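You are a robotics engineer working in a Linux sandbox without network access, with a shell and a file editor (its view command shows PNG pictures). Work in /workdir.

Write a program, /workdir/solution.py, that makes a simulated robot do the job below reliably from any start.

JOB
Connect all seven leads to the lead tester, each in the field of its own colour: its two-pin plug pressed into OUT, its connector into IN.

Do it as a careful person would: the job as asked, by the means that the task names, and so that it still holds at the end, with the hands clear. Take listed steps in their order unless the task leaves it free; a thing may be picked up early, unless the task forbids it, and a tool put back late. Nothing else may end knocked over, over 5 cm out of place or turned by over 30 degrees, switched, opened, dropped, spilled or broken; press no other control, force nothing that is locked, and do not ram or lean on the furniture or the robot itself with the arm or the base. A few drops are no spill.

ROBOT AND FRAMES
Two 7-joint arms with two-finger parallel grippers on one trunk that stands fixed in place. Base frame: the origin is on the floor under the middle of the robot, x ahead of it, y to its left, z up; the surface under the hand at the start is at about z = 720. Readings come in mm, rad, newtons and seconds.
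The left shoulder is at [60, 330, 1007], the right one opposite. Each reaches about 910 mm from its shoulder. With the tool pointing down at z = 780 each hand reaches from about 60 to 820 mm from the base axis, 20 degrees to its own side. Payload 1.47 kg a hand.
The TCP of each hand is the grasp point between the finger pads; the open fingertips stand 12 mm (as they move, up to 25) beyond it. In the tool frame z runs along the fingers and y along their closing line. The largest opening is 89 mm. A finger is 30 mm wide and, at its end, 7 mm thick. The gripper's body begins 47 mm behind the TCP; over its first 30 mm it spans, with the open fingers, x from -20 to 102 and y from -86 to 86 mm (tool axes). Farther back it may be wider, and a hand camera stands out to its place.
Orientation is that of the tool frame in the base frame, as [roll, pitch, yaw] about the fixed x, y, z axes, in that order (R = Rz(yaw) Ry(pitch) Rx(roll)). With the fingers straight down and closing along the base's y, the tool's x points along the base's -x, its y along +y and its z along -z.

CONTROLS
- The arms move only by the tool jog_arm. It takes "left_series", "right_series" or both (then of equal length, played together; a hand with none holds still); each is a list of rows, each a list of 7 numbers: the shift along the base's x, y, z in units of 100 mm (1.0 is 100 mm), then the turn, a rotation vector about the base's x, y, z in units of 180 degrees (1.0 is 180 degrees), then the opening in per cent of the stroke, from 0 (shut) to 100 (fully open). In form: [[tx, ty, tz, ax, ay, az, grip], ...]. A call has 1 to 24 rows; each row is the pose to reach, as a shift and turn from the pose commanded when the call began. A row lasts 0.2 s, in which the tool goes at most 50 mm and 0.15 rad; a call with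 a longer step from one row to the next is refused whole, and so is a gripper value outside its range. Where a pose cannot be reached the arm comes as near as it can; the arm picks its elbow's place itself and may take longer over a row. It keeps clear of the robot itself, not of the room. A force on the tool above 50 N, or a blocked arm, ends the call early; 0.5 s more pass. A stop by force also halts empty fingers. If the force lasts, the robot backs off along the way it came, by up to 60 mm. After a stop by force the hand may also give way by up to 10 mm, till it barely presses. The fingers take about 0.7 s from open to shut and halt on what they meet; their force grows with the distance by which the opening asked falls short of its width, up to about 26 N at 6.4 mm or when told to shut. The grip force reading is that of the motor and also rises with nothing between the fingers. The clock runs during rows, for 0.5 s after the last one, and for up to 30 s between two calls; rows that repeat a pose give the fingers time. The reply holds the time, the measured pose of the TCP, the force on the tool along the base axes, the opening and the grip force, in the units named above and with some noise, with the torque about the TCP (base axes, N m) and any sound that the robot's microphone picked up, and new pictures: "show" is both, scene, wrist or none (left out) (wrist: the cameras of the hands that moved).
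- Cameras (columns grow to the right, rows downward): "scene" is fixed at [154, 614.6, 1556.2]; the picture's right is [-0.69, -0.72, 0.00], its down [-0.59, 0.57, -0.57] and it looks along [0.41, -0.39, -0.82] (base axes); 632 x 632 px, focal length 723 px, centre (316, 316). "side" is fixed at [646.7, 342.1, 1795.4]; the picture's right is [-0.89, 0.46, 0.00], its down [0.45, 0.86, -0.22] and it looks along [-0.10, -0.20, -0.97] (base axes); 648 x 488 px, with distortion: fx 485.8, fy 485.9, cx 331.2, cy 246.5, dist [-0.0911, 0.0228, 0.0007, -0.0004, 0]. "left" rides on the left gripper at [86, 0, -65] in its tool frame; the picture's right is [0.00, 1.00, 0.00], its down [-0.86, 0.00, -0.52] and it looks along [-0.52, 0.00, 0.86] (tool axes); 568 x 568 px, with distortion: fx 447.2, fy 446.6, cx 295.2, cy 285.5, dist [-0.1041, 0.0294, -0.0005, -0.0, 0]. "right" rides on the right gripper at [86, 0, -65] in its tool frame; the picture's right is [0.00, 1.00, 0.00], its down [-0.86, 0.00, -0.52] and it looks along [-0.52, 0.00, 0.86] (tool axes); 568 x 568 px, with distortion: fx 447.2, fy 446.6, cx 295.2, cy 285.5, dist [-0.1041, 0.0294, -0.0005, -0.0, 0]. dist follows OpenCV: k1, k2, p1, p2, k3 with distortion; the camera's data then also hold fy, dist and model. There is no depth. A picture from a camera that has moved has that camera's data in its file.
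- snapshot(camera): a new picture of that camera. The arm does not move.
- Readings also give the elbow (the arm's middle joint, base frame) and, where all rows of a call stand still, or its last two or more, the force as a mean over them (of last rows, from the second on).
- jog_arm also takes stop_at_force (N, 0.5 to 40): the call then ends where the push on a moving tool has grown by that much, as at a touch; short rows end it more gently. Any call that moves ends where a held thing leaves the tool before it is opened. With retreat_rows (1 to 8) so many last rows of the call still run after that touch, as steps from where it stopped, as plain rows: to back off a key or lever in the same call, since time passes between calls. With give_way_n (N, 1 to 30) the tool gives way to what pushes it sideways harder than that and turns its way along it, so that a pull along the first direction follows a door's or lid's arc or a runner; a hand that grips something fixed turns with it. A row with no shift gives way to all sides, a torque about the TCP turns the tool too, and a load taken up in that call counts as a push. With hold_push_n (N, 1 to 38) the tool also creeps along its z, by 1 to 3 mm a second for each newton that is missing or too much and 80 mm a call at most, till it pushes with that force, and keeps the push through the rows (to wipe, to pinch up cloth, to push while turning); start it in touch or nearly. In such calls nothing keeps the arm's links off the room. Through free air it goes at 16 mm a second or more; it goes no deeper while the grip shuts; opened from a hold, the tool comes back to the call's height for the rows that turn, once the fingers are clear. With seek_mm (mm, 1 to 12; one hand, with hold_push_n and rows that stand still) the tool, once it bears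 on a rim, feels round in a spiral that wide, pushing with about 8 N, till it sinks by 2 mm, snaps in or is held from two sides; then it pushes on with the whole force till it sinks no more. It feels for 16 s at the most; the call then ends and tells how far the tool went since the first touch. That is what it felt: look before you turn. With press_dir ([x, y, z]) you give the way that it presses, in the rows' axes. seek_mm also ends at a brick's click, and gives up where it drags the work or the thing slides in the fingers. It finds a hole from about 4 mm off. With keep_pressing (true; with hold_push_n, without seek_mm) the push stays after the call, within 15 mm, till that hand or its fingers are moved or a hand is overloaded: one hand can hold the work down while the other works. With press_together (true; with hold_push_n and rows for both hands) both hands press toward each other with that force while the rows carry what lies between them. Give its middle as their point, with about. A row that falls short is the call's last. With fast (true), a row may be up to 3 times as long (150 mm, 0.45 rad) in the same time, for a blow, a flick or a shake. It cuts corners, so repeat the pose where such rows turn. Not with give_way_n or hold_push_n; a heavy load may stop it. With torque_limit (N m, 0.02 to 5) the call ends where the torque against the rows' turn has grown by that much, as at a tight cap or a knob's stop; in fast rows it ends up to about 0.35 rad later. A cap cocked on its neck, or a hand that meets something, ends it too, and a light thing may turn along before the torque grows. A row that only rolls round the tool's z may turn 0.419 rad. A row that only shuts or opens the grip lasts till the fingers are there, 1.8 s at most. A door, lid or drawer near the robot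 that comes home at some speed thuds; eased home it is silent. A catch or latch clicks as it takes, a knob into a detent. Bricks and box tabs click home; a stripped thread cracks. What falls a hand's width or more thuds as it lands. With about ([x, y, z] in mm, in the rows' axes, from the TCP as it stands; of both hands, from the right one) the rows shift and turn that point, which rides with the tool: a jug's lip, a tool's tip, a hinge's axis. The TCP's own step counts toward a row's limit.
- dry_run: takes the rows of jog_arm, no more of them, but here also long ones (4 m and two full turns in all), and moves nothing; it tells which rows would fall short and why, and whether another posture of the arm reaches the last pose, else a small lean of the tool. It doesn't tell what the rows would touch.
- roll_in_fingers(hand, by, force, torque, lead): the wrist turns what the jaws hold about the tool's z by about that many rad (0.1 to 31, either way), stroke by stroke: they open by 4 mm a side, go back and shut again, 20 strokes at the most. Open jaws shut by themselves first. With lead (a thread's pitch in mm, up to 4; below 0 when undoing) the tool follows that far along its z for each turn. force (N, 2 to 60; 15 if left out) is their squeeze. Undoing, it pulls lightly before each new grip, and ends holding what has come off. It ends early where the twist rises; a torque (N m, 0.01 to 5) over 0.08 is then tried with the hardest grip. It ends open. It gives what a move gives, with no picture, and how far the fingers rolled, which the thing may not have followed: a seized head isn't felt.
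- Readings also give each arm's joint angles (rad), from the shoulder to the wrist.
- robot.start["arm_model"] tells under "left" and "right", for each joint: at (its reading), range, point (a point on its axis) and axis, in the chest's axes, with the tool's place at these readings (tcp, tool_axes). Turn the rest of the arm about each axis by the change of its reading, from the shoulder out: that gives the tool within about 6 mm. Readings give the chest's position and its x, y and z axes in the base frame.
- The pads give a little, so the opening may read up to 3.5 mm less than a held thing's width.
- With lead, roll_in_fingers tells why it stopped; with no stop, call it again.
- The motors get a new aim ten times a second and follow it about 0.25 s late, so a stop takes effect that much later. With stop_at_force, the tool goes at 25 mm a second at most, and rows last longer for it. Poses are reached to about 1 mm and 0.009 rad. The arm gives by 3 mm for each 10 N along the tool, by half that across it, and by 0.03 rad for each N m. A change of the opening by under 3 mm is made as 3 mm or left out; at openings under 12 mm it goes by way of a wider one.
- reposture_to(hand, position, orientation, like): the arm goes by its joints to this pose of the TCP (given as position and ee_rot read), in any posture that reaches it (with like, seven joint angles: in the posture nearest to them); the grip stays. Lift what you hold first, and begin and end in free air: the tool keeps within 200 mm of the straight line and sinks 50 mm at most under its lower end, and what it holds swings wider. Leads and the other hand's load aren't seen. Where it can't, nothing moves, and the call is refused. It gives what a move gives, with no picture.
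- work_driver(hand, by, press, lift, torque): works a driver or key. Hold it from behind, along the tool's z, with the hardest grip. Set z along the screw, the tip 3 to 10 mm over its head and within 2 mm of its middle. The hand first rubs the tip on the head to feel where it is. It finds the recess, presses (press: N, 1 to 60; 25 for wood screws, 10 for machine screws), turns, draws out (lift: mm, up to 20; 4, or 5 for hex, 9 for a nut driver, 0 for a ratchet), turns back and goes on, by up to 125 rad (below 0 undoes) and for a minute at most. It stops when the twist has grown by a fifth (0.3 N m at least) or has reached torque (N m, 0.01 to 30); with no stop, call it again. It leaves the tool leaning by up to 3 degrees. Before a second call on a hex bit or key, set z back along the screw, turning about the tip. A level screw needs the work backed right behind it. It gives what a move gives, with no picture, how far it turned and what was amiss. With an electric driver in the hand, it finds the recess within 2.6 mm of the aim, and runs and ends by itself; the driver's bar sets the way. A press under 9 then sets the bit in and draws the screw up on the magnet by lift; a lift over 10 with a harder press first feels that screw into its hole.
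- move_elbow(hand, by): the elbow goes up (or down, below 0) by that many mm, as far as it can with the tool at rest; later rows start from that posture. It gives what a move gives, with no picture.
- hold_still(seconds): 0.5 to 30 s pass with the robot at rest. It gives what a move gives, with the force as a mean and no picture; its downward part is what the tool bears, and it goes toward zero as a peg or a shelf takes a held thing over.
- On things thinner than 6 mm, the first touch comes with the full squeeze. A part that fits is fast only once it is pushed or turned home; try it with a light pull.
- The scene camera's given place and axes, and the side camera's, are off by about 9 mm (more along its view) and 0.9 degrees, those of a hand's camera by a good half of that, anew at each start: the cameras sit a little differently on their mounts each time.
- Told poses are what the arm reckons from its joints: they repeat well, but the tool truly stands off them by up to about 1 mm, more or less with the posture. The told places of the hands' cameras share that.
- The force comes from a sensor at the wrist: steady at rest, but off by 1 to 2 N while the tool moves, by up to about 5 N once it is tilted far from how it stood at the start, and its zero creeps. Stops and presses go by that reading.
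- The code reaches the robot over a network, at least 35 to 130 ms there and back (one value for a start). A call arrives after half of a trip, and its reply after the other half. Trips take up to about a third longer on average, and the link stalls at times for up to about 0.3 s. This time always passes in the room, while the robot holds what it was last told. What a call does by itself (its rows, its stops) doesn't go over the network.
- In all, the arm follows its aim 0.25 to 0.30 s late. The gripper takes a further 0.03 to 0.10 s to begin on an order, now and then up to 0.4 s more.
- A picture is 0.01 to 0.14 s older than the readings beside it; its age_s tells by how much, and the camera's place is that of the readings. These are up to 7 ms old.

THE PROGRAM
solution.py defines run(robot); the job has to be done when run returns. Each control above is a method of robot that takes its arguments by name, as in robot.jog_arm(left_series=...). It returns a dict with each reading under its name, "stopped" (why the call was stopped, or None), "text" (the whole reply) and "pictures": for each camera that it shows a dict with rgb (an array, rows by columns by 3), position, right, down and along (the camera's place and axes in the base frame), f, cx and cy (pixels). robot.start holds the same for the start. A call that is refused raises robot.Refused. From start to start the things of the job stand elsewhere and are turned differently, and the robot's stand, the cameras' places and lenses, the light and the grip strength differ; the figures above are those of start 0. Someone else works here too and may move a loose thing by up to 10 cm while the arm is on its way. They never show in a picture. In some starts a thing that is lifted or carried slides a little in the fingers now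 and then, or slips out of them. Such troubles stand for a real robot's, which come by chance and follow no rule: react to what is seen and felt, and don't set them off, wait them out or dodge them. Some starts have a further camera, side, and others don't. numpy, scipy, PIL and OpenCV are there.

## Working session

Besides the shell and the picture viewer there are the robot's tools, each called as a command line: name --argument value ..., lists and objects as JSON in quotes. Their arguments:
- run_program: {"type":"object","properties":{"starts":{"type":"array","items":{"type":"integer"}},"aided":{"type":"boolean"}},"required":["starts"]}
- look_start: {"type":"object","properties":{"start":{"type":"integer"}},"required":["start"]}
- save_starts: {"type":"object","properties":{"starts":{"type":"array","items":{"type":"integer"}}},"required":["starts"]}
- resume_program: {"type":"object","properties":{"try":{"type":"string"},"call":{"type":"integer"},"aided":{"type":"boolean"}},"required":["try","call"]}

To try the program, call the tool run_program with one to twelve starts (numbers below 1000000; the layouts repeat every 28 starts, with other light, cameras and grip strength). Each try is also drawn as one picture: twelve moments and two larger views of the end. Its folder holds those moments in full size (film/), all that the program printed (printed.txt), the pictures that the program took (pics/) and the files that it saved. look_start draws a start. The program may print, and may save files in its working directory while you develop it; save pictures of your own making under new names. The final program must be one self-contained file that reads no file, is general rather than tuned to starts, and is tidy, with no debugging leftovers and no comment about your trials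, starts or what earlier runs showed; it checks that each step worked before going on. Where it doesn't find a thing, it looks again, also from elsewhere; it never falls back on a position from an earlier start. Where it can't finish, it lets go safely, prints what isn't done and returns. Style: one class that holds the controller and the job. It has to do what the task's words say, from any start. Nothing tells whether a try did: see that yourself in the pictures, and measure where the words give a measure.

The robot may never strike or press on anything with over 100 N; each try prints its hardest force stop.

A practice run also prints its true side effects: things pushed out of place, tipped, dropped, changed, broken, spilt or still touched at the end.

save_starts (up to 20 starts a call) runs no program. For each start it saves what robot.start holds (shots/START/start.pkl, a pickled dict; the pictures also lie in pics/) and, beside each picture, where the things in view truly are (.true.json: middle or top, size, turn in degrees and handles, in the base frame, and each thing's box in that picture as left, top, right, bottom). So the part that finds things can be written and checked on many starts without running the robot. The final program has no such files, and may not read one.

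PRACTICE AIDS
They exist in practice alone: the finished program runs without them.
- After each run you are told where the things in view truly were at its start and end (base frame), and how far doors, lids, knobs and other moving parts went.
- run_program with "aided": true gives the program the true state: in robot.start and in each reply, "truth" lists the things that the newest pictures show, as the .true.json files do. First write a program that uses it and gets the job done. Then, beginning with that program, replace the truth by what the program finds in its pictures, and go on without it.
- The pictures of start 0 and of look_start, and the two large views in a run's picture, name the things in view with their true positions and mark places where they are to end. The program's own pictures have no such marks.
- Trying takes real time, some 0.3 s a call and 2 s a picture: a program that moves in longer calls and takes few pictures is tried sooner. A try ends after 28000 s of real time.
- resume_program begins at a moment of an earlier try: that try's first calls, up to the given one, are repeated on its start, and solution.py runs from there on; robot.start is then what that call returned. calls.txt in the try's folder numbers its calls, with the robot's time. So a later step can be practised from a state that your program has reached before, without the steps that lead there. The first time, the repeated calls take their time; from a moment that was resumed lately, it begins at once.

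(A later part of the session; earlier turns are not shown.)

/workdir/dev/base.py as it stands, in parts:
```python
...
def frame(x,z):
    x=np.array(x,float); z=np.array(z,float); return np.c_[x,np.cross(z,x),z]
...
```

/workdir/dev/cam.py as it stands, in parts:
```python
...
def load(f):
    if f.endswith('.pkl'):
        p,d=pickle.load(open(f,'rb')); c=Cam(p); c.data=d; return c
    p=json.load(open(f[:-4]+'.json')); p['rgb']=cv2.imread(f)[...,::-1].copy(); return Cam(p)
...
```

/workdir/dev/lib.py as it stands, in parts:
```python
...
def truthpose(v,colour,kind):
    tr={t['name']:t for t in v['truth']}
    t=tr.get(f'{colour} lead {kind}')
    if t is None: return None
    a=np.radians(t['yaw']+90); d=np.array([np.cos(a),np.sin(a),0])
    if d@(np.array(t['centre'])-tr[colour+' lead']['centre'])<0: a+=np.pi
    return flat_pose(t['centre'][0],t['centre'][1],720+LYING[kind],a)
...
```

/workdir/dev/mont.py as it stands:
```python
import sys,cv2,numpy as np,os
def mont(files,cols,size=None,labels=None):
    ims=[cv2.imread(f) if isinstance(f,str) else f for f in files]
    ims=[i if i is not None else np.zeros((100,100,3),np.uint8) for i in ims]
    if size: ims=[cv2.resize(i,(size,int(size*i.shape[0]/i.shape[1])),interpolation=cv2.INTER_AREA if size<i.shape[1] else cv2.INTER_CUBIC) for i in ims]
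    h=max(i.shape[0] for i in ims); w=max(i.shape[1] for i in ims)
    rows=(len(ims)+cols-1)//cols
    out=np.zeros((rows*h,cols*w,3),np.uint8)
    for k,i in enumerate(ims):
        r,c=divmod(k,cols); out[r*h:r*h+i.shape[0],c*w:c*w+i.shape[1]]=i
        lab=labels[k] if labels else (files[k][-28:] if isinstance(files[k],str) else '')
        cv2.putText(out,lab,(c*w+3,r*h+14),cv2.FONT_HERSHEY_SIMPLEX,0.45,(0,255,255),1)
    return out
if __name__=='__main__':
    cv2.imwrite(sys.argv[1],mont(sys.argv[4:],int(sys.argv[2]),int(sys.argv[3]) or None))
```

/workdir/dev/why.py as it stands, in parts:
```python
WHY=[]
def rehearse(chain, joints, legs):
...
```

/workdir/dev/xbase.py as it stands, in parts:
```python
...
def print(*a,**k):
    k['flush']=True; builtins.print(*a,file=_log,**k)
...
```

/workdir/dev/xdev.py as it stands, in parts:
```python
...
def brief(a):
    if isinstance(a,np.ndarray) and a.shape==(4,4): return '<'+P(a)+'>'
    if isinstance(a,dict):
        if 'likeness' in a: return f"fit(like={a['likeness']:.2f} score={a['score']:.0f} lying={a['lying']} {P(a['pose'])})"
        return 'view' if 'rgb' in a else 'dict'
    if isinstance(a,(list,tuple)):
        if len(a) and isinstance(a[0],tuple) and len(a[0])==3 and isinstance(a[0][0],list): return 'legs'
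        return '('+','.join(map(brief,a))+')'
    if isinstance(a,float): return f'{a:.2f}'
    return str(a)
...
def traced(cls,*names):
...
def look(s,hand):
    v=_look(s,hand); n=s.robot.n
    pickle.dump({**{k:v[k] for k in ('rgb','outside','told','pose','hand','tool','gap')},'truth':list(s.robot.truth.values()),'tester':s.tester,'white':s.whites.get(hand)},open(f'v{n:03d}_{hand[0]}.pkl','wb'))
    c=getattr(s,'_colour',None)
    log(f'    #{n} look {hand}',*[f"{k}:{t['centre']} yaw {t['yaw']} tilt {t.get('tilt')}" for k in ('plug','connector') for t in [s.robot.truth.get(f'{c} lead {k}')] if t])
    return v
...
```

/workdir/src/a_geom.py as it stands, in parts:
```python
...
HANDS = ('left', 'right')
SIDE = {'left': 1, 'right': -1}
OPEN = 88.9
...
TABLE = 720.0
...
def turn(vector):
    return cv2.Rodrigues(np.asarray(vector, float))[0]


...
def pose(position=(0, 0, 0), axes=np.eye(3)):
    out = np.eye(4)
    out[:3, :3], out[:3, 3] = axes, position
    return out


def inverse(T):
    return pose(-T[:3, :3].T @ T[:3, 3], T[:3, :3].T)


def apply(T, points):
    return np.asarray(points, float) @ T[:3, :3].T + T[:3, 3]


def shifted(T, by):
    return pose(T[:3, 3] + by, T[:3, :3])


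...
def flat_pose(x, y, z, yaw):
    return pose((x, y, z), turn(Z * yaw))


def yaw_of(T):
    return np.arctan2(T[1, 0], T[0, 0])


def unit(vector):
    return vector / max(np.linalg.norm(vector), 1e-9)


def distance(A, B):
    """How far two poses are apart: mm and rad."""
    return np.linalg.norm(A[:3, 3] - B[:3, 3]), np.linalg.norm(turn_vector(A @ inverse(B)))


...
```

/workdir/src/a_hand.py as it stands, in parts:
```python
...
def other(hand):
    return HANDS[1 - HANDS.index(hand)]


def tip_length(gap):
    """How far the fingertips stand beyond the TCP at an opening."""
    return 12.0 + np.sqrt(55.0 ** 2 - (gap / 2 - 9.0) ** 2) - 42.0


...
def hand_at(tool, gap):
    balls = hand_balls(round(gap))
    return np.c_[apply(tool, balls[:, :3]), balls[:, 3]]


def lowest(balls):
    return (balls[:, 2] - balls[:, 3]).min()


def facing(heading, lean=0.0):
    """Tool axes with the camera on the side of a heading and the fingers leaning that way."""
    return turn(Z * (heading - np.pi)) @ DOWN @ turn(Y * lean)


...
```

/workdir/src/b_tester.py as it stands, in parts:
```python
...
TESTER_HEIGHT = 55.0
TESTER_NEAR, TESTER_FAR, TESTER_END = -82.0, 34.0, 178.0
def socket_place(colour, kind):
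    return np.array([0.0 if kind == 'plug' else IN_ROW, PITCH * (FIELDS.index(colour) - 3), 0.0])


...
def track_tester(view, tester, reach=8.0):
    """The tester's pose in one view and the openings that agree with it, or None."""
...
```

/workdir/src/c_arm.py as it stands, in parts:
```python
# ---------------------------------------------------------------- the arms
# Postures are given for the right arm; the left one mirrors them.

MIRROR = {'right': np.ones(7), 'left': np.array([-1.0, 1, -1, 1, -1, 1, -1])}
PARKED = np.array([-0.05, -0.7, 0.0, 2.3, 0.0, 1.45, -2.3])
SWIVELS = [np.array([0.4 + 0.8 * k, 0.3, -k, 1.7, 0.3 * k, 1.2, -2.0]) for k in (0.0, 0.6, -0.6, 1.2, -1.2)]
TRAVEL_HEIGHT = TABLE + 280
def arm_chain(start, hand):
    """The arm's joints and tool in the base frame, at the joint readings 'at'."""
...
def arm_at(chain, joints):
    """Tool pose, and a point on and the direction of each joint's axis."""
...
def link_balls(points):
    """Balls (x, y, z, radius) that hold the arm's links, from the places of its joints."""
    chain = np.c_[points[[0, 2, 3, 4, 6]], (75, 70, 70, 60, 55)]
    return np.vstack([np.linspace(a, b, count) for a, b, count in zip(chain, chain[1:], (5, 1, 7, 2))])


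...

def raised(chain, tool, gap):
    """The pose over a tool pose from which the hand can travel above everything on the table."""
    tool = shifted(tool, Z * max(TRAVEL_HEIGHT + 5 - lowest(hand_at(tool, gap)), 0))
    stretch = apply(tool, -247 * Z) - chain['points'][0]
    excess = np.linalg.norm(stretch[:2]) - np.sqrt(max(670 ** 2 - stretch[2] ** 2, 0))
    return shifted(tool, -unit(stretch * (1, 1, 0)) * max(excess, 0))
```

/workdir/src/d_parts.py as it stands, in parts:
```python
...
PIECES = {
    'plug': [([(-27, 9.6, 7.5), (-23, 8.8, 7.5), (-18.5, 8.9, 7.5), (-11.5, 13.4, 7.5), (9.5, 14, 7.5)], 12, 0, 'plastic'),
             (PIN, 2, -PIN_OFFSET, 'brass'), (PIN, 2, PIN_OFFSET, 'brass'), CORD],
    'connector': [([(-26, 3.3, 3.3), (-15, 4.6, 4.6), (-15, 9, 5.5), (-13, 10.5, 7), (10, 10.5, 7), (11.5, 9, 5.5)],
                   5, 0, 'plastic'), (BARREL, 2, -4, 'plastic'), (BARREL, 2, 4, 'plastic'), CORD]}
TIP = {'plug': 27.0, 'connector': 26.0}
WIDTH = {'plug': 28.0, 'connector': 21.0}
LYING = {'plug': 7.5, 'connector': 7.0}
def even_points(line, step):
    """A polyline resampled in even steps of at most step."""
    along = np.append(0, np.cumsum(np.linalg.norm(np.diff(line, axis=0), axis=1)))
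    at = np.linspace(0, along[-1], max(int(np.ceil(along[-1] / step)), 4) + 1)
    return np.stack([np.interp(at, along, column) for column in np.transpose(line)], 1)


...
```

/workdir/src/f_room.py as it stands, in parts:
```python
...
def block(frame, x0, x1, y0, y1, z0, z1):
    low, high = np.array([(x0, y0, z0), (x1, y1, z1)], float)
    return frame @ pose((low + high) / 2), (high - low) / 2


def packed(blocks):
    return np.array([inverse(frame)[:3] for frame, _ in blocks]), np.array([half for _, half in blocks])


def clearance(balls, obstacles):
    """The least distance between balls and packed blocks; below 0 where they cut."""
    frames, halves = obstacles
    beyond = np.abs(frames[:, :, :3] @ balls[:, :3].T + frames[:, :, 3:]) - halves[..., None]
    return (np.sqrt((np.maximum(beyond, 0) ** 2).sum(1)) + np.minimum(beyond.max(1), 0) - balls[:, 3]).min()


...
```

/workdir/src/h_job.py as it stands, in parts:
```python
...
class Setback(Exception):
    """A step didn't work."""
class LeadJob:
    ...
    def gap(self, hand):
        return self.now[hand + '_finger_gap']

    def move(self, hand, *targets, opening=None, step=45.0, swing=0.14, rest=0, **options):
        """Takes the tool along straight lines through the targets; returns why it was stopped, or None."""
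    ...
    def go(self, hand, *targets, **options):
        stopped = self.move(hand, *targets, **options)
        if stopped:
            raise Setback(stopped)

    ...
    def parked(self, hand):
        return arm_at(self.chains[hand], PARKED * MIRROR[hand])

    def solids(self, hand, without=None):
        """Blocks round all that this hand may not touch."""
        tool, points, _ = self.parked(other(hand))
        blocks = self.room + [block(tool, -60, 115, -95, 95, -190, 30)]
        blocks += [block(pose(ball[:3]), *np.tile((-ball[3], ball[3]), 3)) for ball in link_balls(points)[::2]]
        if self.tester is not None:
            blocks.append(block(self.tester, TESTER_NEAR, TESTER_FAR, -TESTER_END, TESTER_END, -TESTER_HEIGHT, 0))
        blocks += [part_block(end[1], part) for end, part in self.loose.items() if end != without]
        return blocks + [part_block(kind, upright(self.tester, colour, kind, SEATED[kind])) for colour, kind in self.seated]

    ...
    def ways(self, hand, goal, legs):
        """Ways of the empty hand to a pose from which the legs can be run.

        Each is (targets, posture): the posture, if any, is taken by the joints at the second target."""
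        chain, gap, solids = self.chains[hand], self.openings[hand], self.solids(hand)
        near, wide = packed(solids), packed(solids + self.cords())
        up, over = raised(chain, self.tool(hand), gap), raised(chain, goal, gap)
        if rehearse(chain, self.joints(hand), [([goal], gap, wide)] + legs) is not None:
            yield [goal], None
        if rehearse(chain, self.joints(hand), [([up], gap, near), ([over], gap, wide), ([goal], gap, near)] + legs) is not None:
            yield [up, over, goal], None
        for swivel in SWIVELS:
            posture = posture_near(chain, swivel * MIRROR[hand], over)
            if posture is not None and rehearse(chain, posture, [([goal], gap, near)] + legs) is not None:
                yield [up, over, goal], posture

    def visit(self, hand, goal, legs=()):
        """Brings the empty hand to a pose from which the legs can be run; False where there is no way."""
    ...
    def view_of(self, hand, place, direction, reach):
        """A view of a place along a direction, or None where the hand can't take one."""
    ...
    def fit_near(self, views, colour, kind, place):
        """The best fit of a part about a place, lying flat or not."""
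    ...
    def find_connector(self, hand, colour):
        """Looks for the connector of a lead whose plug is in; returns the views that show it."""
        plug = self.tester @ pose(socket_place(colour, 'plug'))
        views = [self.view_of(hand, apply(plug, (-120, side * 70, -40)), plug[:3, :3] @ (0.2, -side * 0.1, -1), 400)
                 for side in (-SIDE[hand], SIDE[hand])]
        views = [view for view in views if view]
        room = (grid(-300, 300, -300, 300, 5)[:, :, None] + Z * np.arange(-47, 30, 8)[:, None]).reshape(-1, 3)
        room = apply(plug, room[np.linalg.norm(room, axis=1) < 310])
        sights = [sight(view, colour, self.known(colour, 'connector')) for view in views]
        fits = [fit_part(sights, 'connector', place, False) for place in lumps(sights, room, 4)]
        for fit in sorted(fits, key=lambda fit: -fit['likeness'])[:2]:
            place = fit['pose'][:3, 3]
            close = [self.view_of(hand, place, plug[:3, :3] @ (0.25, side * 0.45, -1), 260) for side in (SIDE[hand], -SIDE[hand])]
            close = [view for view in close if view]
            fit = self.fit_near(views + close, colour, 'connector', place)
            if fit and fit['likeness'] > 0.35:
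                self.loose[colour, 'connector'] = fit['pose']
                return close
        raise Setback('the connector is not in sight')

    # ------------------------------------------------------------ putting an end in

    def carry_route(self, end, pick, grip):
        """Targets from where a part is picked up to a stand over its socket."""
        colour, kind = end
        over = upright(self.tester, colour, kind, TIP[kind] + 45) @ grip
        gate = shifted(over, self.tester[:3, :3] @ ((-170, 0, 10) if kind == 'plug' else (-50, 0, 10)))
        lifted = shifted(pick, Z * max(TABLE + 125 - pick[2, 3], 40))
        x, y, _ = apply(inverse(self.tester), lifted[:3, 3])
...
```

View /workdir/view/a.png

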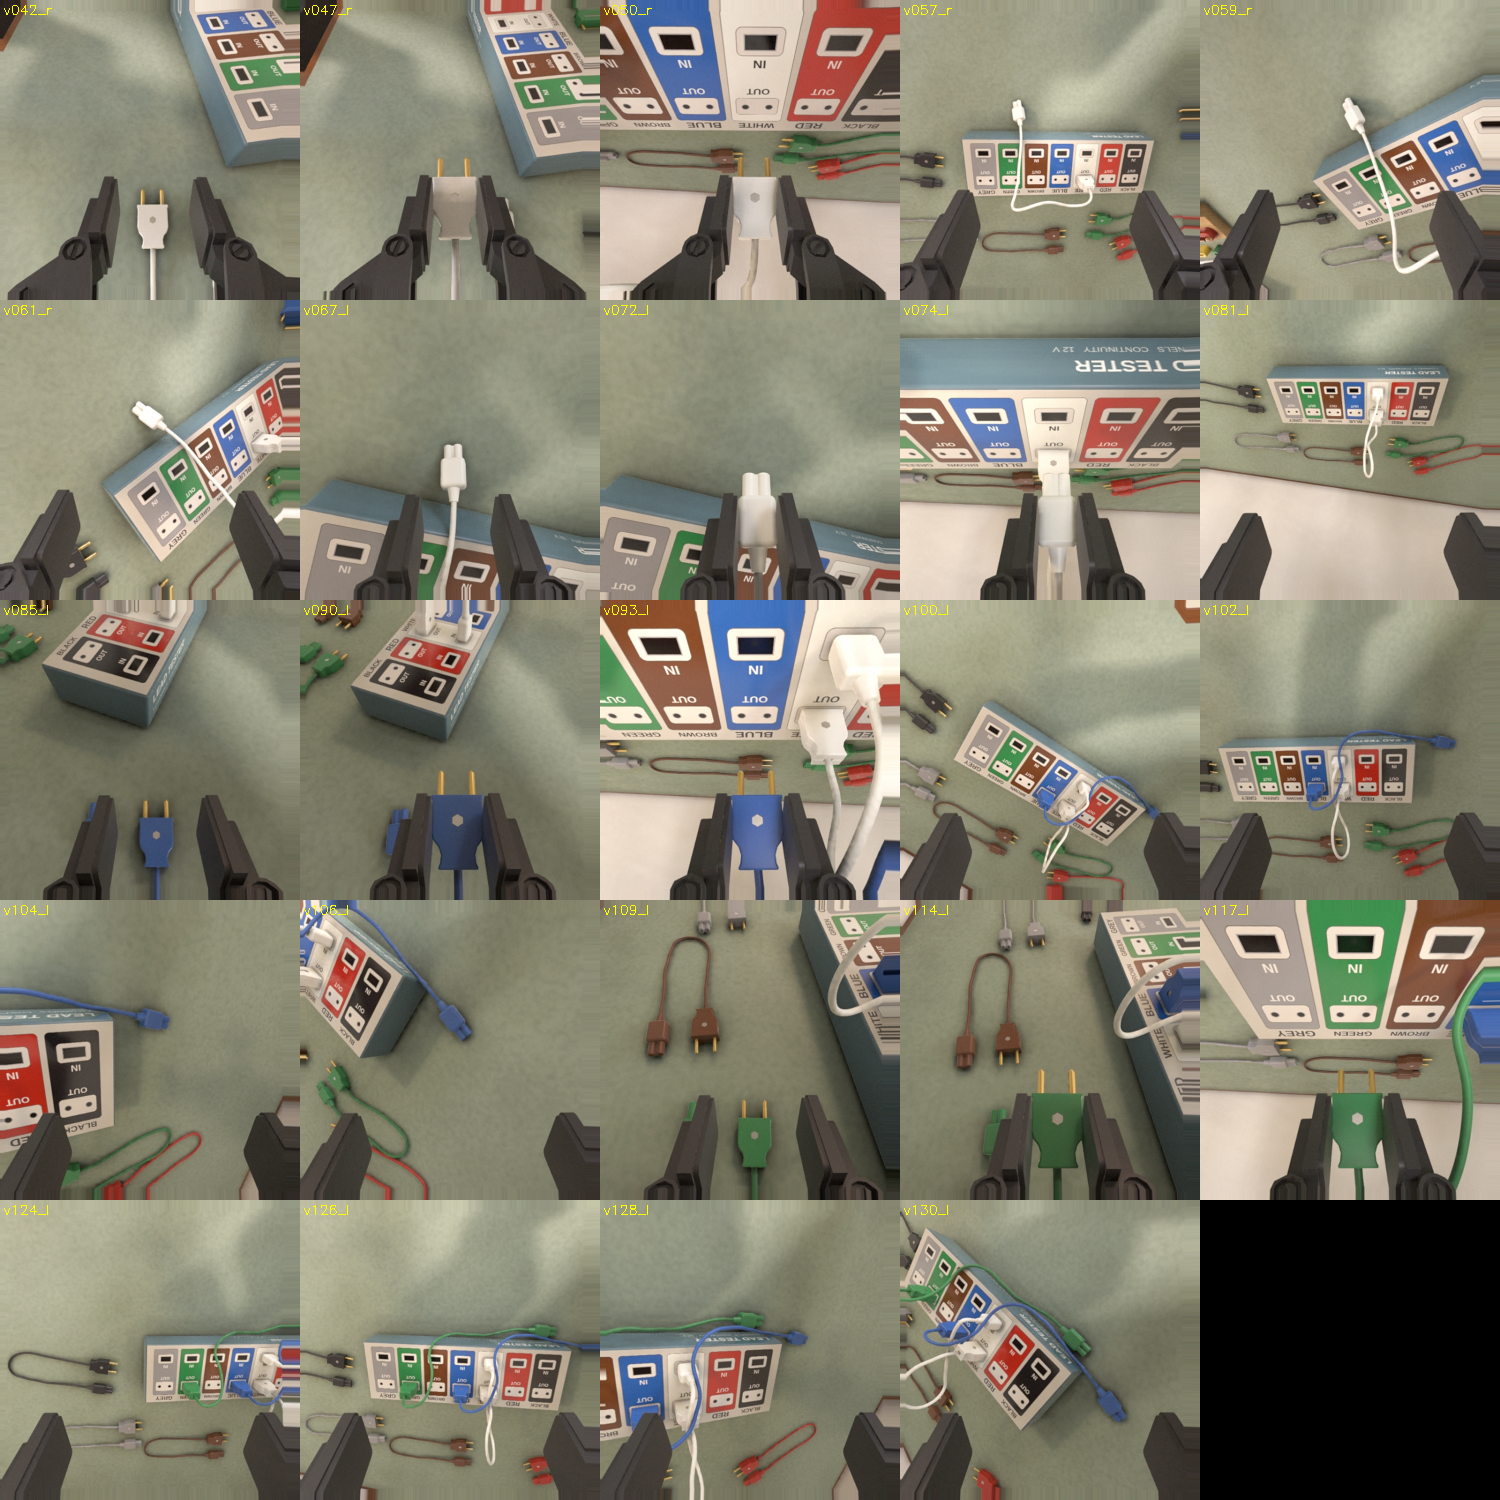

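```bash
cd /workdir; python3 - <<'E'
import re
s=open('src/c_arm.py').read()
s=s.replace('''def raised(chain, tool, gap):
    """The pose over a tool pose from which the hand can travel above everything on the table."""
    tool = shifted(tool, Z * max(TRAVEL_HEIGHT + 5 - lowest(hand_at(tool, gap)), 0))
    stretch''','''def raised(chain, tool, gap):
    """The pose over a tool pose from which the hand can travel above everything on the table."""
    return in_reach(chain, shifted(tool, Z * max(TRAVEL_HEIGHT - lowest(hand_at(tool, gap)), 0)))


def in_reach(chain, tool):
    """A pose, drawn toward the shoulder as far as the arm's length asks."""
    stretch''')
open('src/c_arm.py','w').write(s)
E
cat > src/g_grips.py <<'E'


# ---------------------------------------------------------------- grips and routes
# A grip is the tool's pose in the part's frame. The fingers take a part by its narrow sides and slant in from its
# cord's end, so that the hand clears the table where the part lies flat and the tester where it stands upright.

FINGER_FRONT = {'plug': 7.0, 'connector': 8.5}
SEATED = {'plug': 10.0, 'connector': 12.0}
HANGING = TABLE + 370
# Slants in degrees, the best first, and whether the camera is on the cord's side.
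SEATING_SLANTS = {'plug': ((60, False), (52, False), (44, False)),
                  'connector': ((45, False), (55, False), (35, False), (65, False), (28, False), (12, True))}
MOVING_SLANTS = ((0, False), (0, True), (20, False), (-20, True), (40, False), (15, True), (-15, False), (58, False))


def slanted_grip(slant, front, depth, gap):
    """Fingers at a slant to the part; they end at x = front, and their lowest corners lie at z = depth."""
    x, z = X * np.cos(slant) + Z * np.sin(slant), X * np.sin(slant) - Z * np.cos(slant)
    end = X * (front - 15 * x[0]) + Z * (depth + 15 * abs(x[2]))
    return pose(end - tip_length(gap) * z, np.c_[x, np.cross(z, x), z])


def rolled(part, angle):
    return part @ pose(axes=turn(X * angle))


def upright(tester, colour, kind, height):
    """The pose of a part that stands over its socket at a height, its upper face toward the robot."""
    return tester @ pose(socket_place(colour, kind) + Z * height, np.c_[-Z, -Y, -X])


def part_block(kind, part):
    return block(part, -30, TIP[kind], -WIDTH[kind] / 2, WIDTH[kind] / 2, -LYING[kind], LYING[kind])


def way_in(pick, reach):
    """The pose from which the open fingers come down round a part."""
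    return shifted(pick, unit(Z - pick[:3, 1] * pick[2, 1]) * reach)


def turning_route(places, first, last, long_way):
    """Poses through places, with the fingers down and the camera's heading going evenly from first to last."""
    change = (last - first + np.pi) % (2 * np.pi) - np.pi
    change -= long_way * np.sign(change) * 2 * np.pi
    places = even_points(np.array(places), 80)
    return [pose(place, facing(first + change * share)) for place, share in zip(places, np.linspace(0, 1, len(places)))]
E
python3 - <<'E'
s=open('/workdir/src/h_job.py').read()
a=s.index("    # ------------------------------------------------------------ putting an end in")
s=s[:a]+'''    # ------------------------------------------------------------ planning how to handle an end

    def picks(self, end, part, slants, rolls):
        """Ways to take a part, the best first: (tool pose, grip)."""
        kind, width = end[1], WIDTH[end[1]]
        solids, found = packed(self.solids(None, end)), []
        for (rank, (slant, cord_side)), roll, face in itertools.product(enumerate(slants), rolls, (0, 180)):
            for depth in (-10, -8, -6, -4, -2):
                grip = slanted_grip(np.radians(slant), FINGER_FRONT[kind] + (6 if slants is MOVING_SLANTS else 0), depth, width)
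                grip = grip @ pose(axes=turn(Z * np.pi * cord_side))
                pick = rolled(part, np.radians(face + roll)) @ grip
                if pick[2, 2] < -0.45 and all(clearance(hand_at(pick, gap), solids) > 1.0 for gap in (width, width + 16)):
                    found.append((0.6 * rank + abs(roll) / 10 + (depth + 10) / 3, pick, grip))
                    break
        return [choice[1:] for choice in sorted(found, key=lambda choice: choice[0])]

    def free_side(self, colour):
        """The side of a field (1: left) on which there are fewer leads in the way."""
        y = socket_place(colour, 'plug')[1]
        crowd = sum(1 / (socket_place(done, 'plug')[1] - y) for done, _ in self.seated if done != colour)
        return -np.sign(crowd) if crowd else (1 if y > 0 else -1)

    def hanging_routes(self, hand, pick, drop, heading):
        """Routes that lift a lead by its plug till it hangs free, and bring it round the tester over a place."""
        top = in_reach(self.chains[hand], pose(np.append(pick[:2, 3], HANGING), facing(yaw_of(pick))))
        x, y, _ = apply(inverse(self.tester), top[:3, 3])
        places = [top[:3, 3], np.append(drop[:2], HANGING)]
        if x > -160 and self.seated:
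            places.insert(1, np.append(apply(self.tester, (-180, np.sign(y) * max(abs(y), TESTER_END + 30), 0))[:2], HANGING))
        return [[shifted(pick, 50 * Z)] + turning_route(places, yaw_of(pick), heading, long_way) for long_way in (False, True)]

    def seating_routes(self, hand, end, pick, grip):
        """Routes from where a part is picked up to a stand over its socket."""
        colour, kind = end
        over = upright(self.tester, colour, kind, TIP[kind] + 45) @ grip
        if kind == 'connector':
            return [[shifted(pick, Z * max(TABLE + 125 - pick[2, 3], 40)), shifted(over, self.tester[:3, :3] @ (-50, 0, 10)), over]]
        gate = shifted(over, self.tester[:3, :3] @ (-60, 0, 45))
        drop = apply(self.tester, socket_place(*end) + (-270, self.free_side(colour) * 100, 0))
        drop[0] = max(drop[0], 290)
        return [route + [gate, over] for route in self.hanging_routes(hand, pick, drop, yaw_of(over))]

    def nearer_first(self, *places):
        return sorted(HANDS, key=lambda hand: -SIDE[hand] * sum(place[1] for place in places))

    def plan_seating(self, end, part):
        """A hand, a pick, its grip and a route that bring a part to its socket; or None."""
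        width = WIDTH[end[1]]
        for pick, grip in self.picks(end, part, SEATING_SLANTS[end[1]], (0, 15, -15))[:8]:
            home = upright(self.tester, *end, SEATED[end[1]] + 1) @ grip
            for hand in self.nearer_first(part[:3, 3], home[:3, 3]):
                solids = packed(self.solids(hand, end))
                for route in self.seating_routes(hand, end, pick, grip):
                    legs = [([pick], width + 16, solids), (route + [home], width, solids), ([home @ pose(-60 * Z)], width + 8, solids)]
                    if any(self.ways(hand, way_in(pick, 70), legs)):
                        return {'hand': hand, 'pick': pick, 'grip': grip, 'route': route, 'legs': legs}
        return None

    def resting_places(self, end):
        """Free places in front of the tester from which a part could be taken to its socket."""
        colour, kind = end
        socket, side = socket_place(colour, 'plug'), self.free_side(colour)
        if kind == 'plug':
            spots = [(x, y, heading) for x in (-170, -220) for y in (0, -70, 70, -140, 140) for heading in (-100, 100)]
            spots.sort(key=lambda spot: abs(spot[1] - socket[1] / 2) - spot[0] + np.sign(spot[2]) * socket[1])
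        else:
            spots = [(x, socket[1] + side * y, 180 - side * y / 4) for x in (-210, -180) for y in (60, 0, 120, -60)]
        others = packed([part_block(key[1], part) for key, part in self.loose.items() if key[0] != colour] + self.room[1:])
        for x, y, heading in spots:
            place = self.tester @ flat_pose(x, y, LYING[kind] - TESTER_HEIGHT, np.radians(heading))
            if (place[0, 3] > 300 and clearance(np.c_[apply(place, ((0, 0, 0), (-70, 0, 0))), (55, 55)], others) > 0
                    and self.plan_seating(end, place)):
                yield place

    def plan_moving(self, end, part):
        """A hand, a pick, its grip and a route that lay a part where it can be taken well; or None."""
        width, picks = WIDTH[end[1]], self.picks(end, part, MOVING_SLANTS, (0, 12, -12, 24, -24))
        for place in itertools.islice(self.resting_places(end), 4):
            for (pick, grip), hand in itertools.product(picks[:30], self.nearer_first(part[:3, 3])):
                solids, down = packed(self.solids(hand, end)), shifted(place @ grip, 2 * Z)
                down = shifted(down, Z * max(TABLE + 3 - lowest(hand_at(down, width)), 0))
                if end[1] == 'plug':
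                    routes = self.hanging_routes(hand, pick, apply(place, -190 * X), yaw_of(down))
                else:
                    routes = [[shifted(pick, Z * max(TABLE + 110 - pick[2, 3], 40))]]
                for route in routes:
                    route = route + [shifted(down, 50 * Z), down]
                    legs = [([pick], width + 16, solids), (route, width, solids), ([shifted(down, 70 * Z)], width + 16, solids)]
                    if any(self.ways(hand, way_in(pick, 70), legs)):
                        return {'hand': hand, 'pick': pick, 'grip': grip, 'route': route, 'legs': legs, 'place': place}
        return None

    # ------------------------------------------------------------ handling an end

    def take(self, end, plan, views):
        """Looks at a part once more from over it, and grips it."""
        (colour, kind), hand, before = end, plan['hand'], self.loose[end]
        self.visit(hand, way_in(plan['pick'], 70), plan['legs'])
        fit = self.fit_near(views + [self.look(hand)], colour, kind, before[:3, 3])
        if not fit or fit['likeness'] < 0.3:
            raise Setback('not where it was')
        part = self.loose[end] = min(fit['pose'], rolled(fit['pose'], np.pi), key=lambda part: distance(part, before)[1])
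        pick = part @ inverse(before) @ plan['pick']
        pick = shifted(pick, Z * max(TABLE + 1 - lowest(hand_at(pick, WIDTH[kind])), 0))
        self.go(hand, way_in(pick, 25), opening=WIDTH[kind] + 16, step=15)
        self.go(hand, pick, stop_at_force=8)
        self.go(hand, opening=0)
        if abs(self.gap(hand) - WIDTH[kind]) > 2:
            raise Setback('missed')

    def press_in(self, hand, end, grip):
        colour, kind = end
        track = track_tester(self.look(hand), self.tester)
        self.go(hand, upright(self.tester, colour, kind, TIP[kind] + 5) @ grip, step=20)
        self.move(hand, rest=1, hold_push_n=24, press_dir=[0, 0, -1], seek_mm=4)
        height = (inverse(self.tester) @ self.tool(hand) @ inverse(grip))[2, 3]
        if height > SEATED[kind] + 3:
            raise Setback('not in')
        self.seated.add(end)
        del self.loose[end]
        self.go(hand, opening=WIDTH[kind] + 8)
        self.go(hand, self.tool(hand) @ pose(-60 * Z), step=20)

    def close_views(self, hand, place):
        views = [self.view_of(hand, place, self.tester[:3, :3] @ (0.25, side * 0.45, -1), 260) for side in (SIDE[hand], -SIDE[hand])]
        return [view for view in views if view]

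    def put_in(self, end, views):
        plan = self.plan_seating(end, self.loose[end])
        if not plan:
            plan = self.plan_moving(end, self.loose[end])
            if not plan:
                raise Setback('no way')
            hand = plan['hand']
            self.take(end, plan, views)
            self.go(hand, *plan['route'][:-1], step=35)
            self.move(hand, plan['route'][-1], stop_at_force=5)
            self.go(hand, opening=WIDTH[end[1]] + 16)
            self.go(hand, shifted(self.tool(hand), 70 * Z), step=25)
            self.go(hand, opening=OPEN)
            if end[1] == 'plug':
                self.loose.pop((end[0], 'connector'), None)
            views = self.close_views(hand, plan['place'][:3, 3])
            self.loose[end] = self.fit_near(views, *end, plan['place'][:3, 3])['pose']
            plan = self.plan_seating(end, self.loose[end])
            if not plan:
                raise Setback('no way')
        hand = plan['hand']
        self.take(end, plan, views)
        self.go(hand, plan['route'][0], step=25)
        self.look(hand)
        self.go(hand, *plan['route'][1:], step=35)
        self.press_in(hand, end, plan['grip'])
        self.go(hand, raised(self.chains[hand], self.tool(hand), OPEN), opening=OPEN)
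        return hand

    def connect(self, colour):
        hand = self.put_in((colour, 'plug'), [])
        self.loose.pop((colour, 'connector'), None)
        self.put_in((colour, 'connector'), self.find_connector(hand, colour))
'''
s=s.replace('''        tool, points, _ = self.parked(other(hand))
        blocks = self.room + [block(tool, -60, 115, -95, 95, -190, 30)]
        blocks += [block(pose(ball[:3]), *np.tile((-ball[3], ball[3]), 3)) for ball in link_balls(points)[::2]]
''','''        blocks = list(self.room)
        if hand:
            tool, points, _ = self.parked(other(hand))
            blocks.append(block(tool, -60, 115, -95, 95, -190, 30))
            blocks += [block(pose(ball[:3]), *np.tile((-ball[3], ball[3]), 3)) for ball in link_balls(points)[::2]]
''')
s=s.replace('''        if rehearse(chain, self.joints(hand), [([goal], gap, wide)] + legs) is not None:
            yield [goal], None
        if rehearse(chain, self.joints(hand), [([up], gap, near), ([over], gap, wide), ([goal], gap, near)] + legs) is not None:
            yield [up, over, goal], None
''','''        for way in ([([goal], gap, wide)], [([up], gap, near), ([over], gap, wide), ([goal], gap, near)]):
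            joints = rehearse(chain, self.joints(hand), way)
            if joints is not None and abs(joints[2]) < 1.5 and rehearse(chain, joints, legs) is not None:
                yield [targets[0] for targets, _, _ in way], None
''')
s=s.replace('''            close = [self.view_of(hand, place, plug[:3, :3] @ (0.25, side * 0.45, -1), 260) for side in (SIDE[hand], -SIDE[hand])]
            close = [view for view in close if view]
''','''            close = self.close_views(hand, place)
''')
open('/workdir/src/h_job.py','w').write(s)
E
cat > dev/trace.py <<'E'
traced(LeadJob,'fit_near','find_connector','plan_moving','take','press_in','put_in','take_stock')
E
sed -i "s/        return 'view' if 'rgb' in a else 'dict'/        return 'view' if 'rgb' in a else 'plan('+a['hand']+' pick '+P(a['pick'])+' grip '+P(a['grip'])+(' place '+P(a['place']) if 'place' in a else '')+')'/" dev/xdev.py
cat > dev/k3.py <<'E'
import sys; sys.path.insert(0,'dev')
import lib
from lib import *
exec(open('dev/why.py').read(),vars(lib)); WHY=lib.WHY
import time
class R:
    start=pickle.load(open('shots/0/start.pkl','rb'))
j=LeadJob(R); vars(j).update(pickle.load(open('runs/012_start0/state037.pkl','rb')))
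for c in ('brown','blue','white','green','red','black','grey'):
    e=(c,'plug'); t=time.time(); p=j.plan_seating(e,j.loose[e]) or j.plan_moving(e,j.loose[e])
    print(c,p and (p['hand'],p['pick'][:3,2],len(p['route']),p.get('place',np.eye(4))[:2,[3,0]].T),time.time()-t)
    if not p: print('\n'.join(WHY[-30:]))
    WHY.clear(); j.seated|={(c,'plug'),(c,'connector')}; del j.loose[e],j.loose[c,'connector']
E
python3 dev/k3.py
```

```text
brown ('left', array([ 0.,  0., -1.]), 8, array([[413.47, 117.07],
       [ -0.34,   0.94]])) 0.5688197612762451
blue ('left', array([ 0.46, -0.73, -0.5 ]), 8, array([[0., 0.],
       [1., 0.]])) 0.061606645584106445
white ('left', array([ 0.,  0., -1.]), 10, array([[364.19, 108.6 ],
       [ -0.  ,  -1.  ]])) 2.590989351272583
green ('left', array([ 0.06, -0.86, -0.5 ]), 13, array([[0., 0.],
       [1., 0.]])) 0.07665228843688965
red ('left', array([ 0.54, -0.67, -0.5 ]), 9, array([[0., 0.],
       [1., 0.]])) 0.07682228088378906
black ('left', array([ 0.,  0., -1.]), 11, array([[352.33, 177.59],
       [ -0.  ,  -1.  ]])) 2.072042465209961
grey None 6.368496656417847
leg0.4 reach [726. -25. 852.] q=[0.21, 1.3, 0.86, 0.54, -0.63, 1.3, 2.32] err=0.3
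leg0.4 reach [726. -25. 852.] q=[0.58, 1.26, -0.62, 0.52, 0.83, 1.35, 1.99] err=0.4
leg0.2 touch [565. -92. 969.] block41 at [568.  46. 875.] half [100.  90. 100.] ball19/259 [565. -37. 968.   0.] by -7.1
leg2.4 reach [747. -54. 817.] q=[0.04, 1.45, 0.33, 0.43, 0.69, 1.41, -1.81] err=5.0
leg0.4 reach [747. -54. 817.] q=[0.08, 1.44, 0.13, 0.44, 0.89, 1.44, -1.85] err=5.6
leg0.4 reach [747. -54. 817.] q=[0.17, 1.43, -0.3, 0.45, 1.31, 1.53, -1.89] err=6.4
leg0.4 reach [747. -54. 817.] q=[-0.0, 1.49, 0.59, 0.41, 0.43, 1.39, -1.76] err=4.3
leg0.4 reach [747. -54. 817.] q=[0.21, 1.45, -0.54, 0.45, 1.55, 1.59, -1.9] err=6.3
leg0.4 reach [747. -54. 817.] q=[-0.05, 1.54, 0.94, 0.4, 0.06, 1.37, -1.69] err=4.0
leg0.2 touch [565. -92. 969.] block41 at [568.  46. 875.] half [100.  90. 100.] ball19/259 [565. -37. 968.   0.] by -7.1
leg2.4 reach [747. -54. 817.] q=[0.04, 1.45, 0.33, 0.43, 0.69, 1.41, -1.81] err=5.0
leg0.4 reach [747. -54. 817.] q=[0.08, 1.44, 0.13, 0.44, 0.89, 1.44, -1.85] err=5.6
leg0.4 reach [747. -54. 817.] q=[0.17, 1.43, -0.3, 0.45, 1.31, 1.53, -1.89] err=6.4
leg0.4 reach [747. -54. 817.] q=[-0.0, 1.49, 0.59, 0.41, 0.43, 1.39, -1.76] err=4.3
leg0.4 reach [747. -54. 817.] q=[0.21, 1.45, -0.54, 0.45, 1.55, 1.59, -1.9] err=6.3
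leg0.4 reach [747. -54. 817.] q=[-0.05, 1.54, 0.94, 0.4, 0.06, 1.37, -1.69] err=4.0
leg0.2 jump [ 492.  153. 1021.] q=[2.6, -0.37, -1.95, 1.63, -0.39, 1.64, -2.77]
leg1.3 reach [ 448.  189. 1065.] q=[2.39, -0.15, -1.84, 1.67, -0.27, 1.77, -3.01] err=0.0
leg0.0 reach [558. 101. 994.] q=[0.69, 1.15, 0.22, 0.41, -0.96, 2.35, 2.2] err=1.4
leg0.0 reach [558. 101. 994.] q=[0.64, 1.19, 0.57, 0.38, -1.28, 2.42, 2.22] err=1.8
leg0.0 reach [558. 101. 994.] q=[0.81, 1.13, -0.31, 0.47, -0.53, 2.25, 2.11] err=1.0
leg0.0 reach [558. 101. 994.] q=[0.63, 1.2, 0.69, 0.37, -1.39, 2.44, 2.22] err=1.8
leg0.0 reach [558. 101. 994.] q=[0.93, 1.19, -0.86, 0.51, -0.11, 2.19, 1.98] err=0.7
leg0.2 jump [ 492.  153. 1021.] q=[2.6, -0.37, -1.95, 1.63, -0.39, 1.64, -2.77]
leg1.3 reach [ 448.  189. 1065.] q=[2.39, -0.15, -1.84, 1.67, -0.27, 1.77, -3.01] err=0.0
leg0.0 reach [558. 101. 994.] q=[0.69, 1.15, 0.22, 0.41, -0.96, 2.35, 2.2] err=1.4
leg0.0 reach [558. 101. 994.] q=[0.64, 1.19, 0.57, 0.38, -1.28, 2.42, 2.22] err=1.8
leg0.0 reach [558. 101. 994.] q=[0.81, 1.13, -0.31, 0.47, -0.53, 2.25, 2.11] err=1.0
leg0.0 reach [558. 101. 994.] q=[0.63, 1.2, 0.69, 0.37, -1.39, 2.44, 2.22] err=1.8
leg0.0 reach [558. 101. 994.] q=[0.93, 1.19, -0.86, 0.51, -0.11, 2.19, 1.98] err=0.7
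```

```bash
cd /workdir; cat > dev/k4.py <<'E'
import sys; sys.path.insert(0,'dev')
from lib import *
L={}
for s in range(28):
    T={}
    for f in glob.glob(f'shots/{s}/pics/*.true.json'):
        for t in json.load(open(f))['things']: T[t['name']]=t
    v={'truth':list(T.values())}; out=[]; L[s]={}
    for c in ('brown','red','black','white','blue'):
        for k in PIECES:
            try: P=truthpose(v,c,k)
            except KeyError: P=None
            if P is not None: L[s][c,k]=P
        P=L[s].get((c,'plug'))
        out.append(f'{c} -' if P is None else f"{c} {P[0,3]:.0f},{P[1,3]:4.0f} h{np.degrees(yaw_of(P)):4.0f} d{min(np.hypot(P[0,3]-60,P[1,3]-k) for k in (330,-330)):.0f}")
    print(s,' | '.join(out))
pickle.dump(L,open('dev/layouts.pkl','wb'))
E
python3 dev/k4.py
```

```text
0 brown 758, 181 h 100 d714 | red 767, 360 h -52 d708 | black 604,-115 h  90 d585 | white 449,-100 h  91 d452 | blue 403, 397 h -58 d349
1 brown 676, 284 h  97 d618 | red 804, 285 h -73 d745 | black 715,  -4 h  95 d732 | white 388,-112 h 117 d394 | blue 496, 444 h-113 d451
2 brown 745, 126 h 100 d715 | red 766, 292 h -98 d707 | black 604,-165 h  90 d568 | white 498,-158 h 105 d471 | blue 496, 379 h-109 d439
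3 brown 753, 185 h  75 d708 | red 830, 283 h-102 d771 | black 654,-215 h  90 d605 | white 493,-129 h  74 d477 | blue 502, 311 h -92 d442
4 brown 784, -30 h 100 d784 | red 789, 194 h -65 d742 | black 604,-265 h  90 d548 | white 393,-248 h  97 d343 | blue 430, 192 h -74 d395
5 brown 740, 100 h 120 d718 | red 724, 295 h-102 d665 | black 718, -74 h 112 d706 | white 389,-156 h  70 d372 | blue 499, 351 h -87 d440
6 brown 739, 152 h  90 d702 | red 807, 231 h -71 d754 | black 701, -50 h  89 d699 | white 401, -54 h  76 d439 | blue 426, 293 h-121 d368
7 brown 748, 220 h  85 d697 | red 736, 330 h -57 d676 | black 727, -51 h  65 d723 | white 413,-142 h  92 d400 | blue 382, 336 h -85 d322
8 brown 683, 118 h 114 d658 | red 736, 312 h -73 d676 | black 676,-122 h 101 d650 | white 494,-218 h 102 d448 | blue 392, 242 h -86 d343
9 brown 726, 102 h 101 d704 | red 720, 351 h -73 d660 | black 605,-137 h  95 d578 | white 452,-137 h  75 d437 | blue 379, 227 h -78 d335
10 brown 741,  95 h 117 d720 | red 746, 283 h-113 d688 | black 604,-215 h  90 d556 | white 471,-200 h 120 d431 | blue 494, 348 h-105 d434
11 brown 708,  84 h  75 d693 | red 726, 316 h -76 d666 | black 601,-206 h  91 d555 | white 412,-203 h  69 d374 | blue 431, 320 h -88 d371
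12 brown 748, 216 h  55 d697 | red 729, 339 h-113 d669 | black 611,-189 h  85 d569 | white 500,-223 h 120 d453 | blue 473, 391 h-128 d417
13 brown 754, 177 h  88 d711 | red 733, 352 h -77 d673 | black 704, -71 h  99 d694 | white 488,-172 h  75 d456 | blue 414, 368 h -87 d356
14 brown 667, 199 h 117 d621 | red 800, 294 h -96 d741 | black 604,-165 h  90 d568 | white 498,-190 h  61 d460 | blue 472, 316 h -60 d412
15 brown 793, 122 h  70 d762 | red 741, 358 h -68 d682 | black 604,-165 h  90 d568 | white 444,-188 h 107 d409 | blue 430, 373 h -92 d372
16 brown 731,  98 h  69 d710 | red 825, 212 h-101 d774 | black 606,-171 h  88 d569 | white 400,-155 h  65 d382 | blue 484, 340 h -98 d424
17 brown 738, 158 h  52 d699 | red 790, 322 h -74 d730 | black 654,-215 h  90 d605 | white 542,-243 h  59 d490 | blue 434, 219 h-121 d390
18 brown 661, 213 h  54 d612 | red 782, 292 h-118 d723 | black 725, -73 h  68 d713 | white 418,-147 h  63 d402 | blue 454, 362 h-112 d395
19 brown 745, 146 h  78 d709 | red 724, 336 h-106 d664 | black 604,-162 h  91 d569 | white 403, -68 h  73 d432 | blue 475, 362 h -98 d416
20 brown 715,  68 h 111 d705 | red 734, 240 h-119 d680 | black 604,-265 h  90 d548 | white 442,-228 h  77 d395 | blue 466, 264 h -81 d411
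21 brown 798, 136 h  66 d763 | red 801, 332 h -92 d741 | black 703,-153 h  86 d667 | white 568,-163 h  73 d535 | blue 521, 358 h -72 d462
22 brown 731, 182 h  74 d687 | red 733, 364 h -70 d674 | black 604,-165 h  90 d568 | white 431,-189 h 120 d397 | blue 473, 371 h-118 d415
23 brown 762, 170 h  71 d720 | red 731, 385 h-118 d673 | black 604,-165 h  90 d568 | white 488,-175 h  64 d455 | blue 498, 356 h -87 d439
24 brown 794, 120 h  59 d763 | red 808, 249 h -75 d752 | black 605,-166 h  93 d569 | white 510,-208 h  94 d466 | blue 487, 332 h -95 d427
25 brown 791, 174 h  67 d747 | red 776, 373 h -98 d717 | black 654,-165 h  91 d616 | white 546,-169 h 119 d512 | blue 447, 330 h -74 d387
26 brown 742,   5 h  81 d755 | red 742, 205 h -52 d693 | black 605,-261 h  88 d549 | white 384,-173 h  80 d360 | blue 374,  95 h -55 d392
27 brown 704, 119 h 104 d678 | red 819, 174 h -57 d775 | black 604,-215 h  90 d556 | white 469,-223 h  81 d423 | blue 425, 184 h-127 d393
```

```bash
cd /workdir; cat > dev/k1.py <<'E'
import sys; sys.path.insert(0,'dev')
from lib import *
d=pickle.load(open('shots/0/start.pkl','rb'))
h='left';c=arm_chain(d,h)
for q in ((-0.55,-1.0,0,2.35,0,1.7,-2.3),(-0.6,-1.1,0,2.4,0,1.85,-2.0),(-0.5,-1.2,0,2.45,0,1.9,-2.0),(-0.4,-1.2,0,2.55,0,1.8,-2.0)):
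    q=np.array(q,float)*MIRROR[h]
    T,p,a=arm_at(c,q); b=hand_at(T,89); print(q,T[:3,3],'x',T[:3,0],'z',T[:3,2],'\n    ',p[[0,2,3,4,5,6]].round().tolist(),b[:,:3].min(0),b[:,:3].max(0))
E
python3 dev/k1.py
```

```text
[ 0.55 -1.   -0.    2.35 -0.    1.7   2.3 ] [ 228.02  227.11 1121.19] x [-0.18  0.98 -0.06] z [ 0.08 -0.05 -1.  ] 
     [[60.0, 330.0, 1007.0], [-150.0, 459.0, 1165.0], [-126.0, 444.0, 1209.0], [144.0, 278.0, 1360.0], [144.0, 278.0, 1360.0], [216.0, 234.0, 1270.0]] [ 132.19  172.3  1104.8 ] [ 315.58  340.88 1310.8 ]
[ 0.6  -1.1  -0.    2.4  -0.    1.85  2.  ] [ 180.25  247.86 1105.46] x [0.17 0.99 0.  ] z [-0.01  0.   -1.  ] 
     [[60.0, 330.0, 1007.0], [-156.0, 478.0, 1140.0], [-136.0, 464.0, 1187.0], [119.0, 289.0, 1353.0], [119.0, 289.0, 1353.0], [181.0, 247.0, 1255.0]] [  89.14  188.85 1093.  ] [ 272.11  356.72 1290.93]
[ 0.5  -1.2  -0.    2.45 -0.    1.9   2.  ] [ 165.52  272.48 1096.12] x [0.07 1.   0.  ] z [-0.01  0.   -1.  ] 
     [[60.0, 330.0, 1007.0], [-180.0, 461.0, 1113.0], [-163.0, 452.0, 1162.0], [101.0, 308.0, 1344.0], [101.0, 308.0, 1344.0], [167.0, 272.0, 1246.0]] [  74.73  215.38 1083.66] [ 257.1   381.1  1281.59]
[ 0.4  -1.2  -0.    2.55 -0.    1.8   2.  ] [ 186.06  276.86 1065.2 ] x [-0.03  1.    0.  ] z [-0.01  0.   -1.  ] 
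     [[60.0, 330.0, 1007.0], [-192.0, 436.0, 1113.0], [-174.0, 429.0, 1162.0], [118.0, 305.0, 1313.0], [118.0, 305.0, 1313.0], [187.0, 276.0, 1215.0]] [  95.67  220.75 1052.74] [ 277.27  385.08 1250.67]
```

```bash
cd /workdir; python3 - <<'E'
s=open('src/c_arm.py').read()
s=s.replace("""# Postures are given for the right arm; the left one mirrors them.

MIRROR = {'right': np.ones(7), 'left': np.array([-1.0, 1, -1, 1, -1, 1, -1])}
PARKED = np.array([-0.05, -0.7, 0.0, 2.3, 0.0, 1.45, -2.3])""","""# The same joint angles give mirrored postures of the two arms.

PARKED = np.array([-0.55, -1.05, 0.0, 2.35, 0.0, 1.8, -2.0])""")
a=s.index("def in_reach")
s=s[:a]+'''def stretch(chain, tool):
    """The distance from the shoulder to the wrist that a tool pose needs."""
    x, y, z = apply(inverse(tool), chain['points'][0])
    return np.hypot(np.hypot(x, y) - 76, z + 247)


def in_reach(chain, tool):
    """A pose, drawn toward the shoulder as far as the arm's length asks."""
    inward = unit((chain['points'][0] - tool[:3, 3]) * (1, 1, 0))
    while stretch(chain, tool) > 625:
        tool = shifted(tool, 10 * inward)
    return tool
'''
open('src/c_arm.py','w').write(s)
s=open('src/h_job.py').read()
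s=s.replace(" * MIRROR[hand]","")
a=s.index("    def picks("); b=s.index("    def free_side")
s=s[:a]+'''    def picks(self, end, part, slants, rolls, skews=(0,)):
        """Ways to take a part, the best first: (hand, tool pose, grip)."""
        kind, width = end[1], WIDTH[end[1]]
        solids, found = packed(self.solids(None, end)), []
        for (rank, (slant, cord_side)), roll, skew, face in itertools.product(enumerate(slants), rolls, skews, (0, 180)):
            askew = rolled(part, np.radians(face)) @ pose(axes=turn(np.radians(skew) * Z) @ turn(np.radians(roll) * X))
            for depth in np.arange(-10, 3.5 - width / 2 * np.sin(np.radians(abs(roll))) + LYING[kind] - 6, 1.5):
                grip = slanted_grip(np.radians(slant), FINGER_FRONT[kind] + (6 if slants is MOVING_SLANTS else 0), depth, width)
                grip = grip @ pose(axes=turn(Z * np.pi * cord_side))
                pick = askew @ grip
                hands = [hand for hand in HANDS if stretch(self.chains[hand], pick) < 642]
                if pick[2, 2] > -0.45 or not hands:
                    break
                if all(clearance(hand_at(pick, gap), solids) > 1.0 for gap in (width, width + 14)):
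                    cost = 0.6 * rank + abs(roll) / 6 + abs(skew) / 6 + (depth + 10) / 3
                    found += [(cost + stretch(self.chains[hand], pick) / 300, hand, pick, grip) for hand in hands]
                    break
        return [choice[1:] for choice in sorted(found, key=lambda choice: choice[0])]

'''+s[b:]
a=s.index("    def nearer_first("); b=s.index("    def resting_places")
s=s[:a]+'''    def plan_seating(self, end, part):
        """A hand, a pick, its grip and a route that bring a part to its socket; or None."""
        width = WIDTH[end[1]]
        for hand, pick, grip in self.picks(end, part, SEATING_SLANTS[end[1]], (0,) if end[1] == 'plug' else (0, 12, -12))[:16]:
            home = upright(self.tester, *end, SEATED[end[1]] + 1) @ grip
            solids = packed(self.solids(hand, end))
            if stretch(self.chains[hand], home) > 635:
                continue
            for route in self.seating_routes(hand, end, pick, grip):
                legs = [([pick], width + 14, solids), (route + [home], width, solids), ([home @ pose(-60 * Z)], width + 8, solids)]
                if any(self.ways(hand, in_reach(self.chains[hand], way_in(pick, 70)), legs)):
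                    return {'hand': hand, 'pick': pick, 'grip': grip, 'route': route, 'legs': legs}
        return None

'''+s[b:]
s=s.replace("self.picks(end, part, MOVING_SLANTS, (0, 12, -12, 24, -24))","self.picks(end, part, MOVING_SLANTS, (0, 8, -8, 15, -15), (0, 15, -15))")
s=s.replace("for (pick, grip), hand in itertools.product(picks[:30], self.nearer_first(part[:3, 3])):","for hand, pick, grip in picks[:16]:")
s=s.replace("in_reach(self.chains[hand], way_in(pick, 70))","way_in(pick, 70)")
s=s.replace("width + 16","width + 14").replace("] + 16","] + 14")
s=s.replace('''        drop = apply(self.tester, socket_place(*end) + (-270, self.free_side(colour) * 100, 0))
        drop[0] = max(drop[0], 290)
        return [route + [gate, over] for route in self.hanging_routes(hand, pick, drop, yaw_of(over))]
''','''        drops = [apply(self.tester, socket_place(*end) + (x, self.free_side(colour) * y, 0)) for x, y in ((-270, 100), (-230, 40))]
        return [route + [gate, over] for drop in drops
                for route in self.hanging_routes(hand, pick, np.maximum(drop, (290, -999, 0)), yaw_of(over))]
''')
open('src/h_job.py','w').write(s)
E
python3 dev/k3.py
```

```text
brown ('left', array([ 0.,  0., -1.]), 8, array([[413.47, 117.07],
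       [ -0.34,   0.94]])) 0.16897368431091309
blue ('left', array([ 0.46, -0.73, -0.5 ]), 8, array([[0., 0.],
       [1., 0.]])) 0.06023693084716797
white ('right', array([-0.02,  0.87, -0.5 ]), 9, array([[0., 0.],
       [1., 0.]])) 0.4290425777435303
green ('left', array([ 0.06, -0.86, -0.5 ]), 13, array([[0., 0.],
       [1., 0.]])) 0.07471418380737305
red ('left', array([ 0.54, -0.67, -0.5 ]), 9, array([[0., 0.],
       [1., 0.]])) 0.07246112823486328
black ('left', array([ 0.,  0., -1.]), 12, array([[401.61, 186.06],
       [ -0.  ,  -1.  ]])) 2.677903890609741
grey ('right', array([ 0.14,  0.02, -0.99]), 8, array([[425.33,  48.08],
       [ -0.34,   0.94]])) 0.17517447471618652
```

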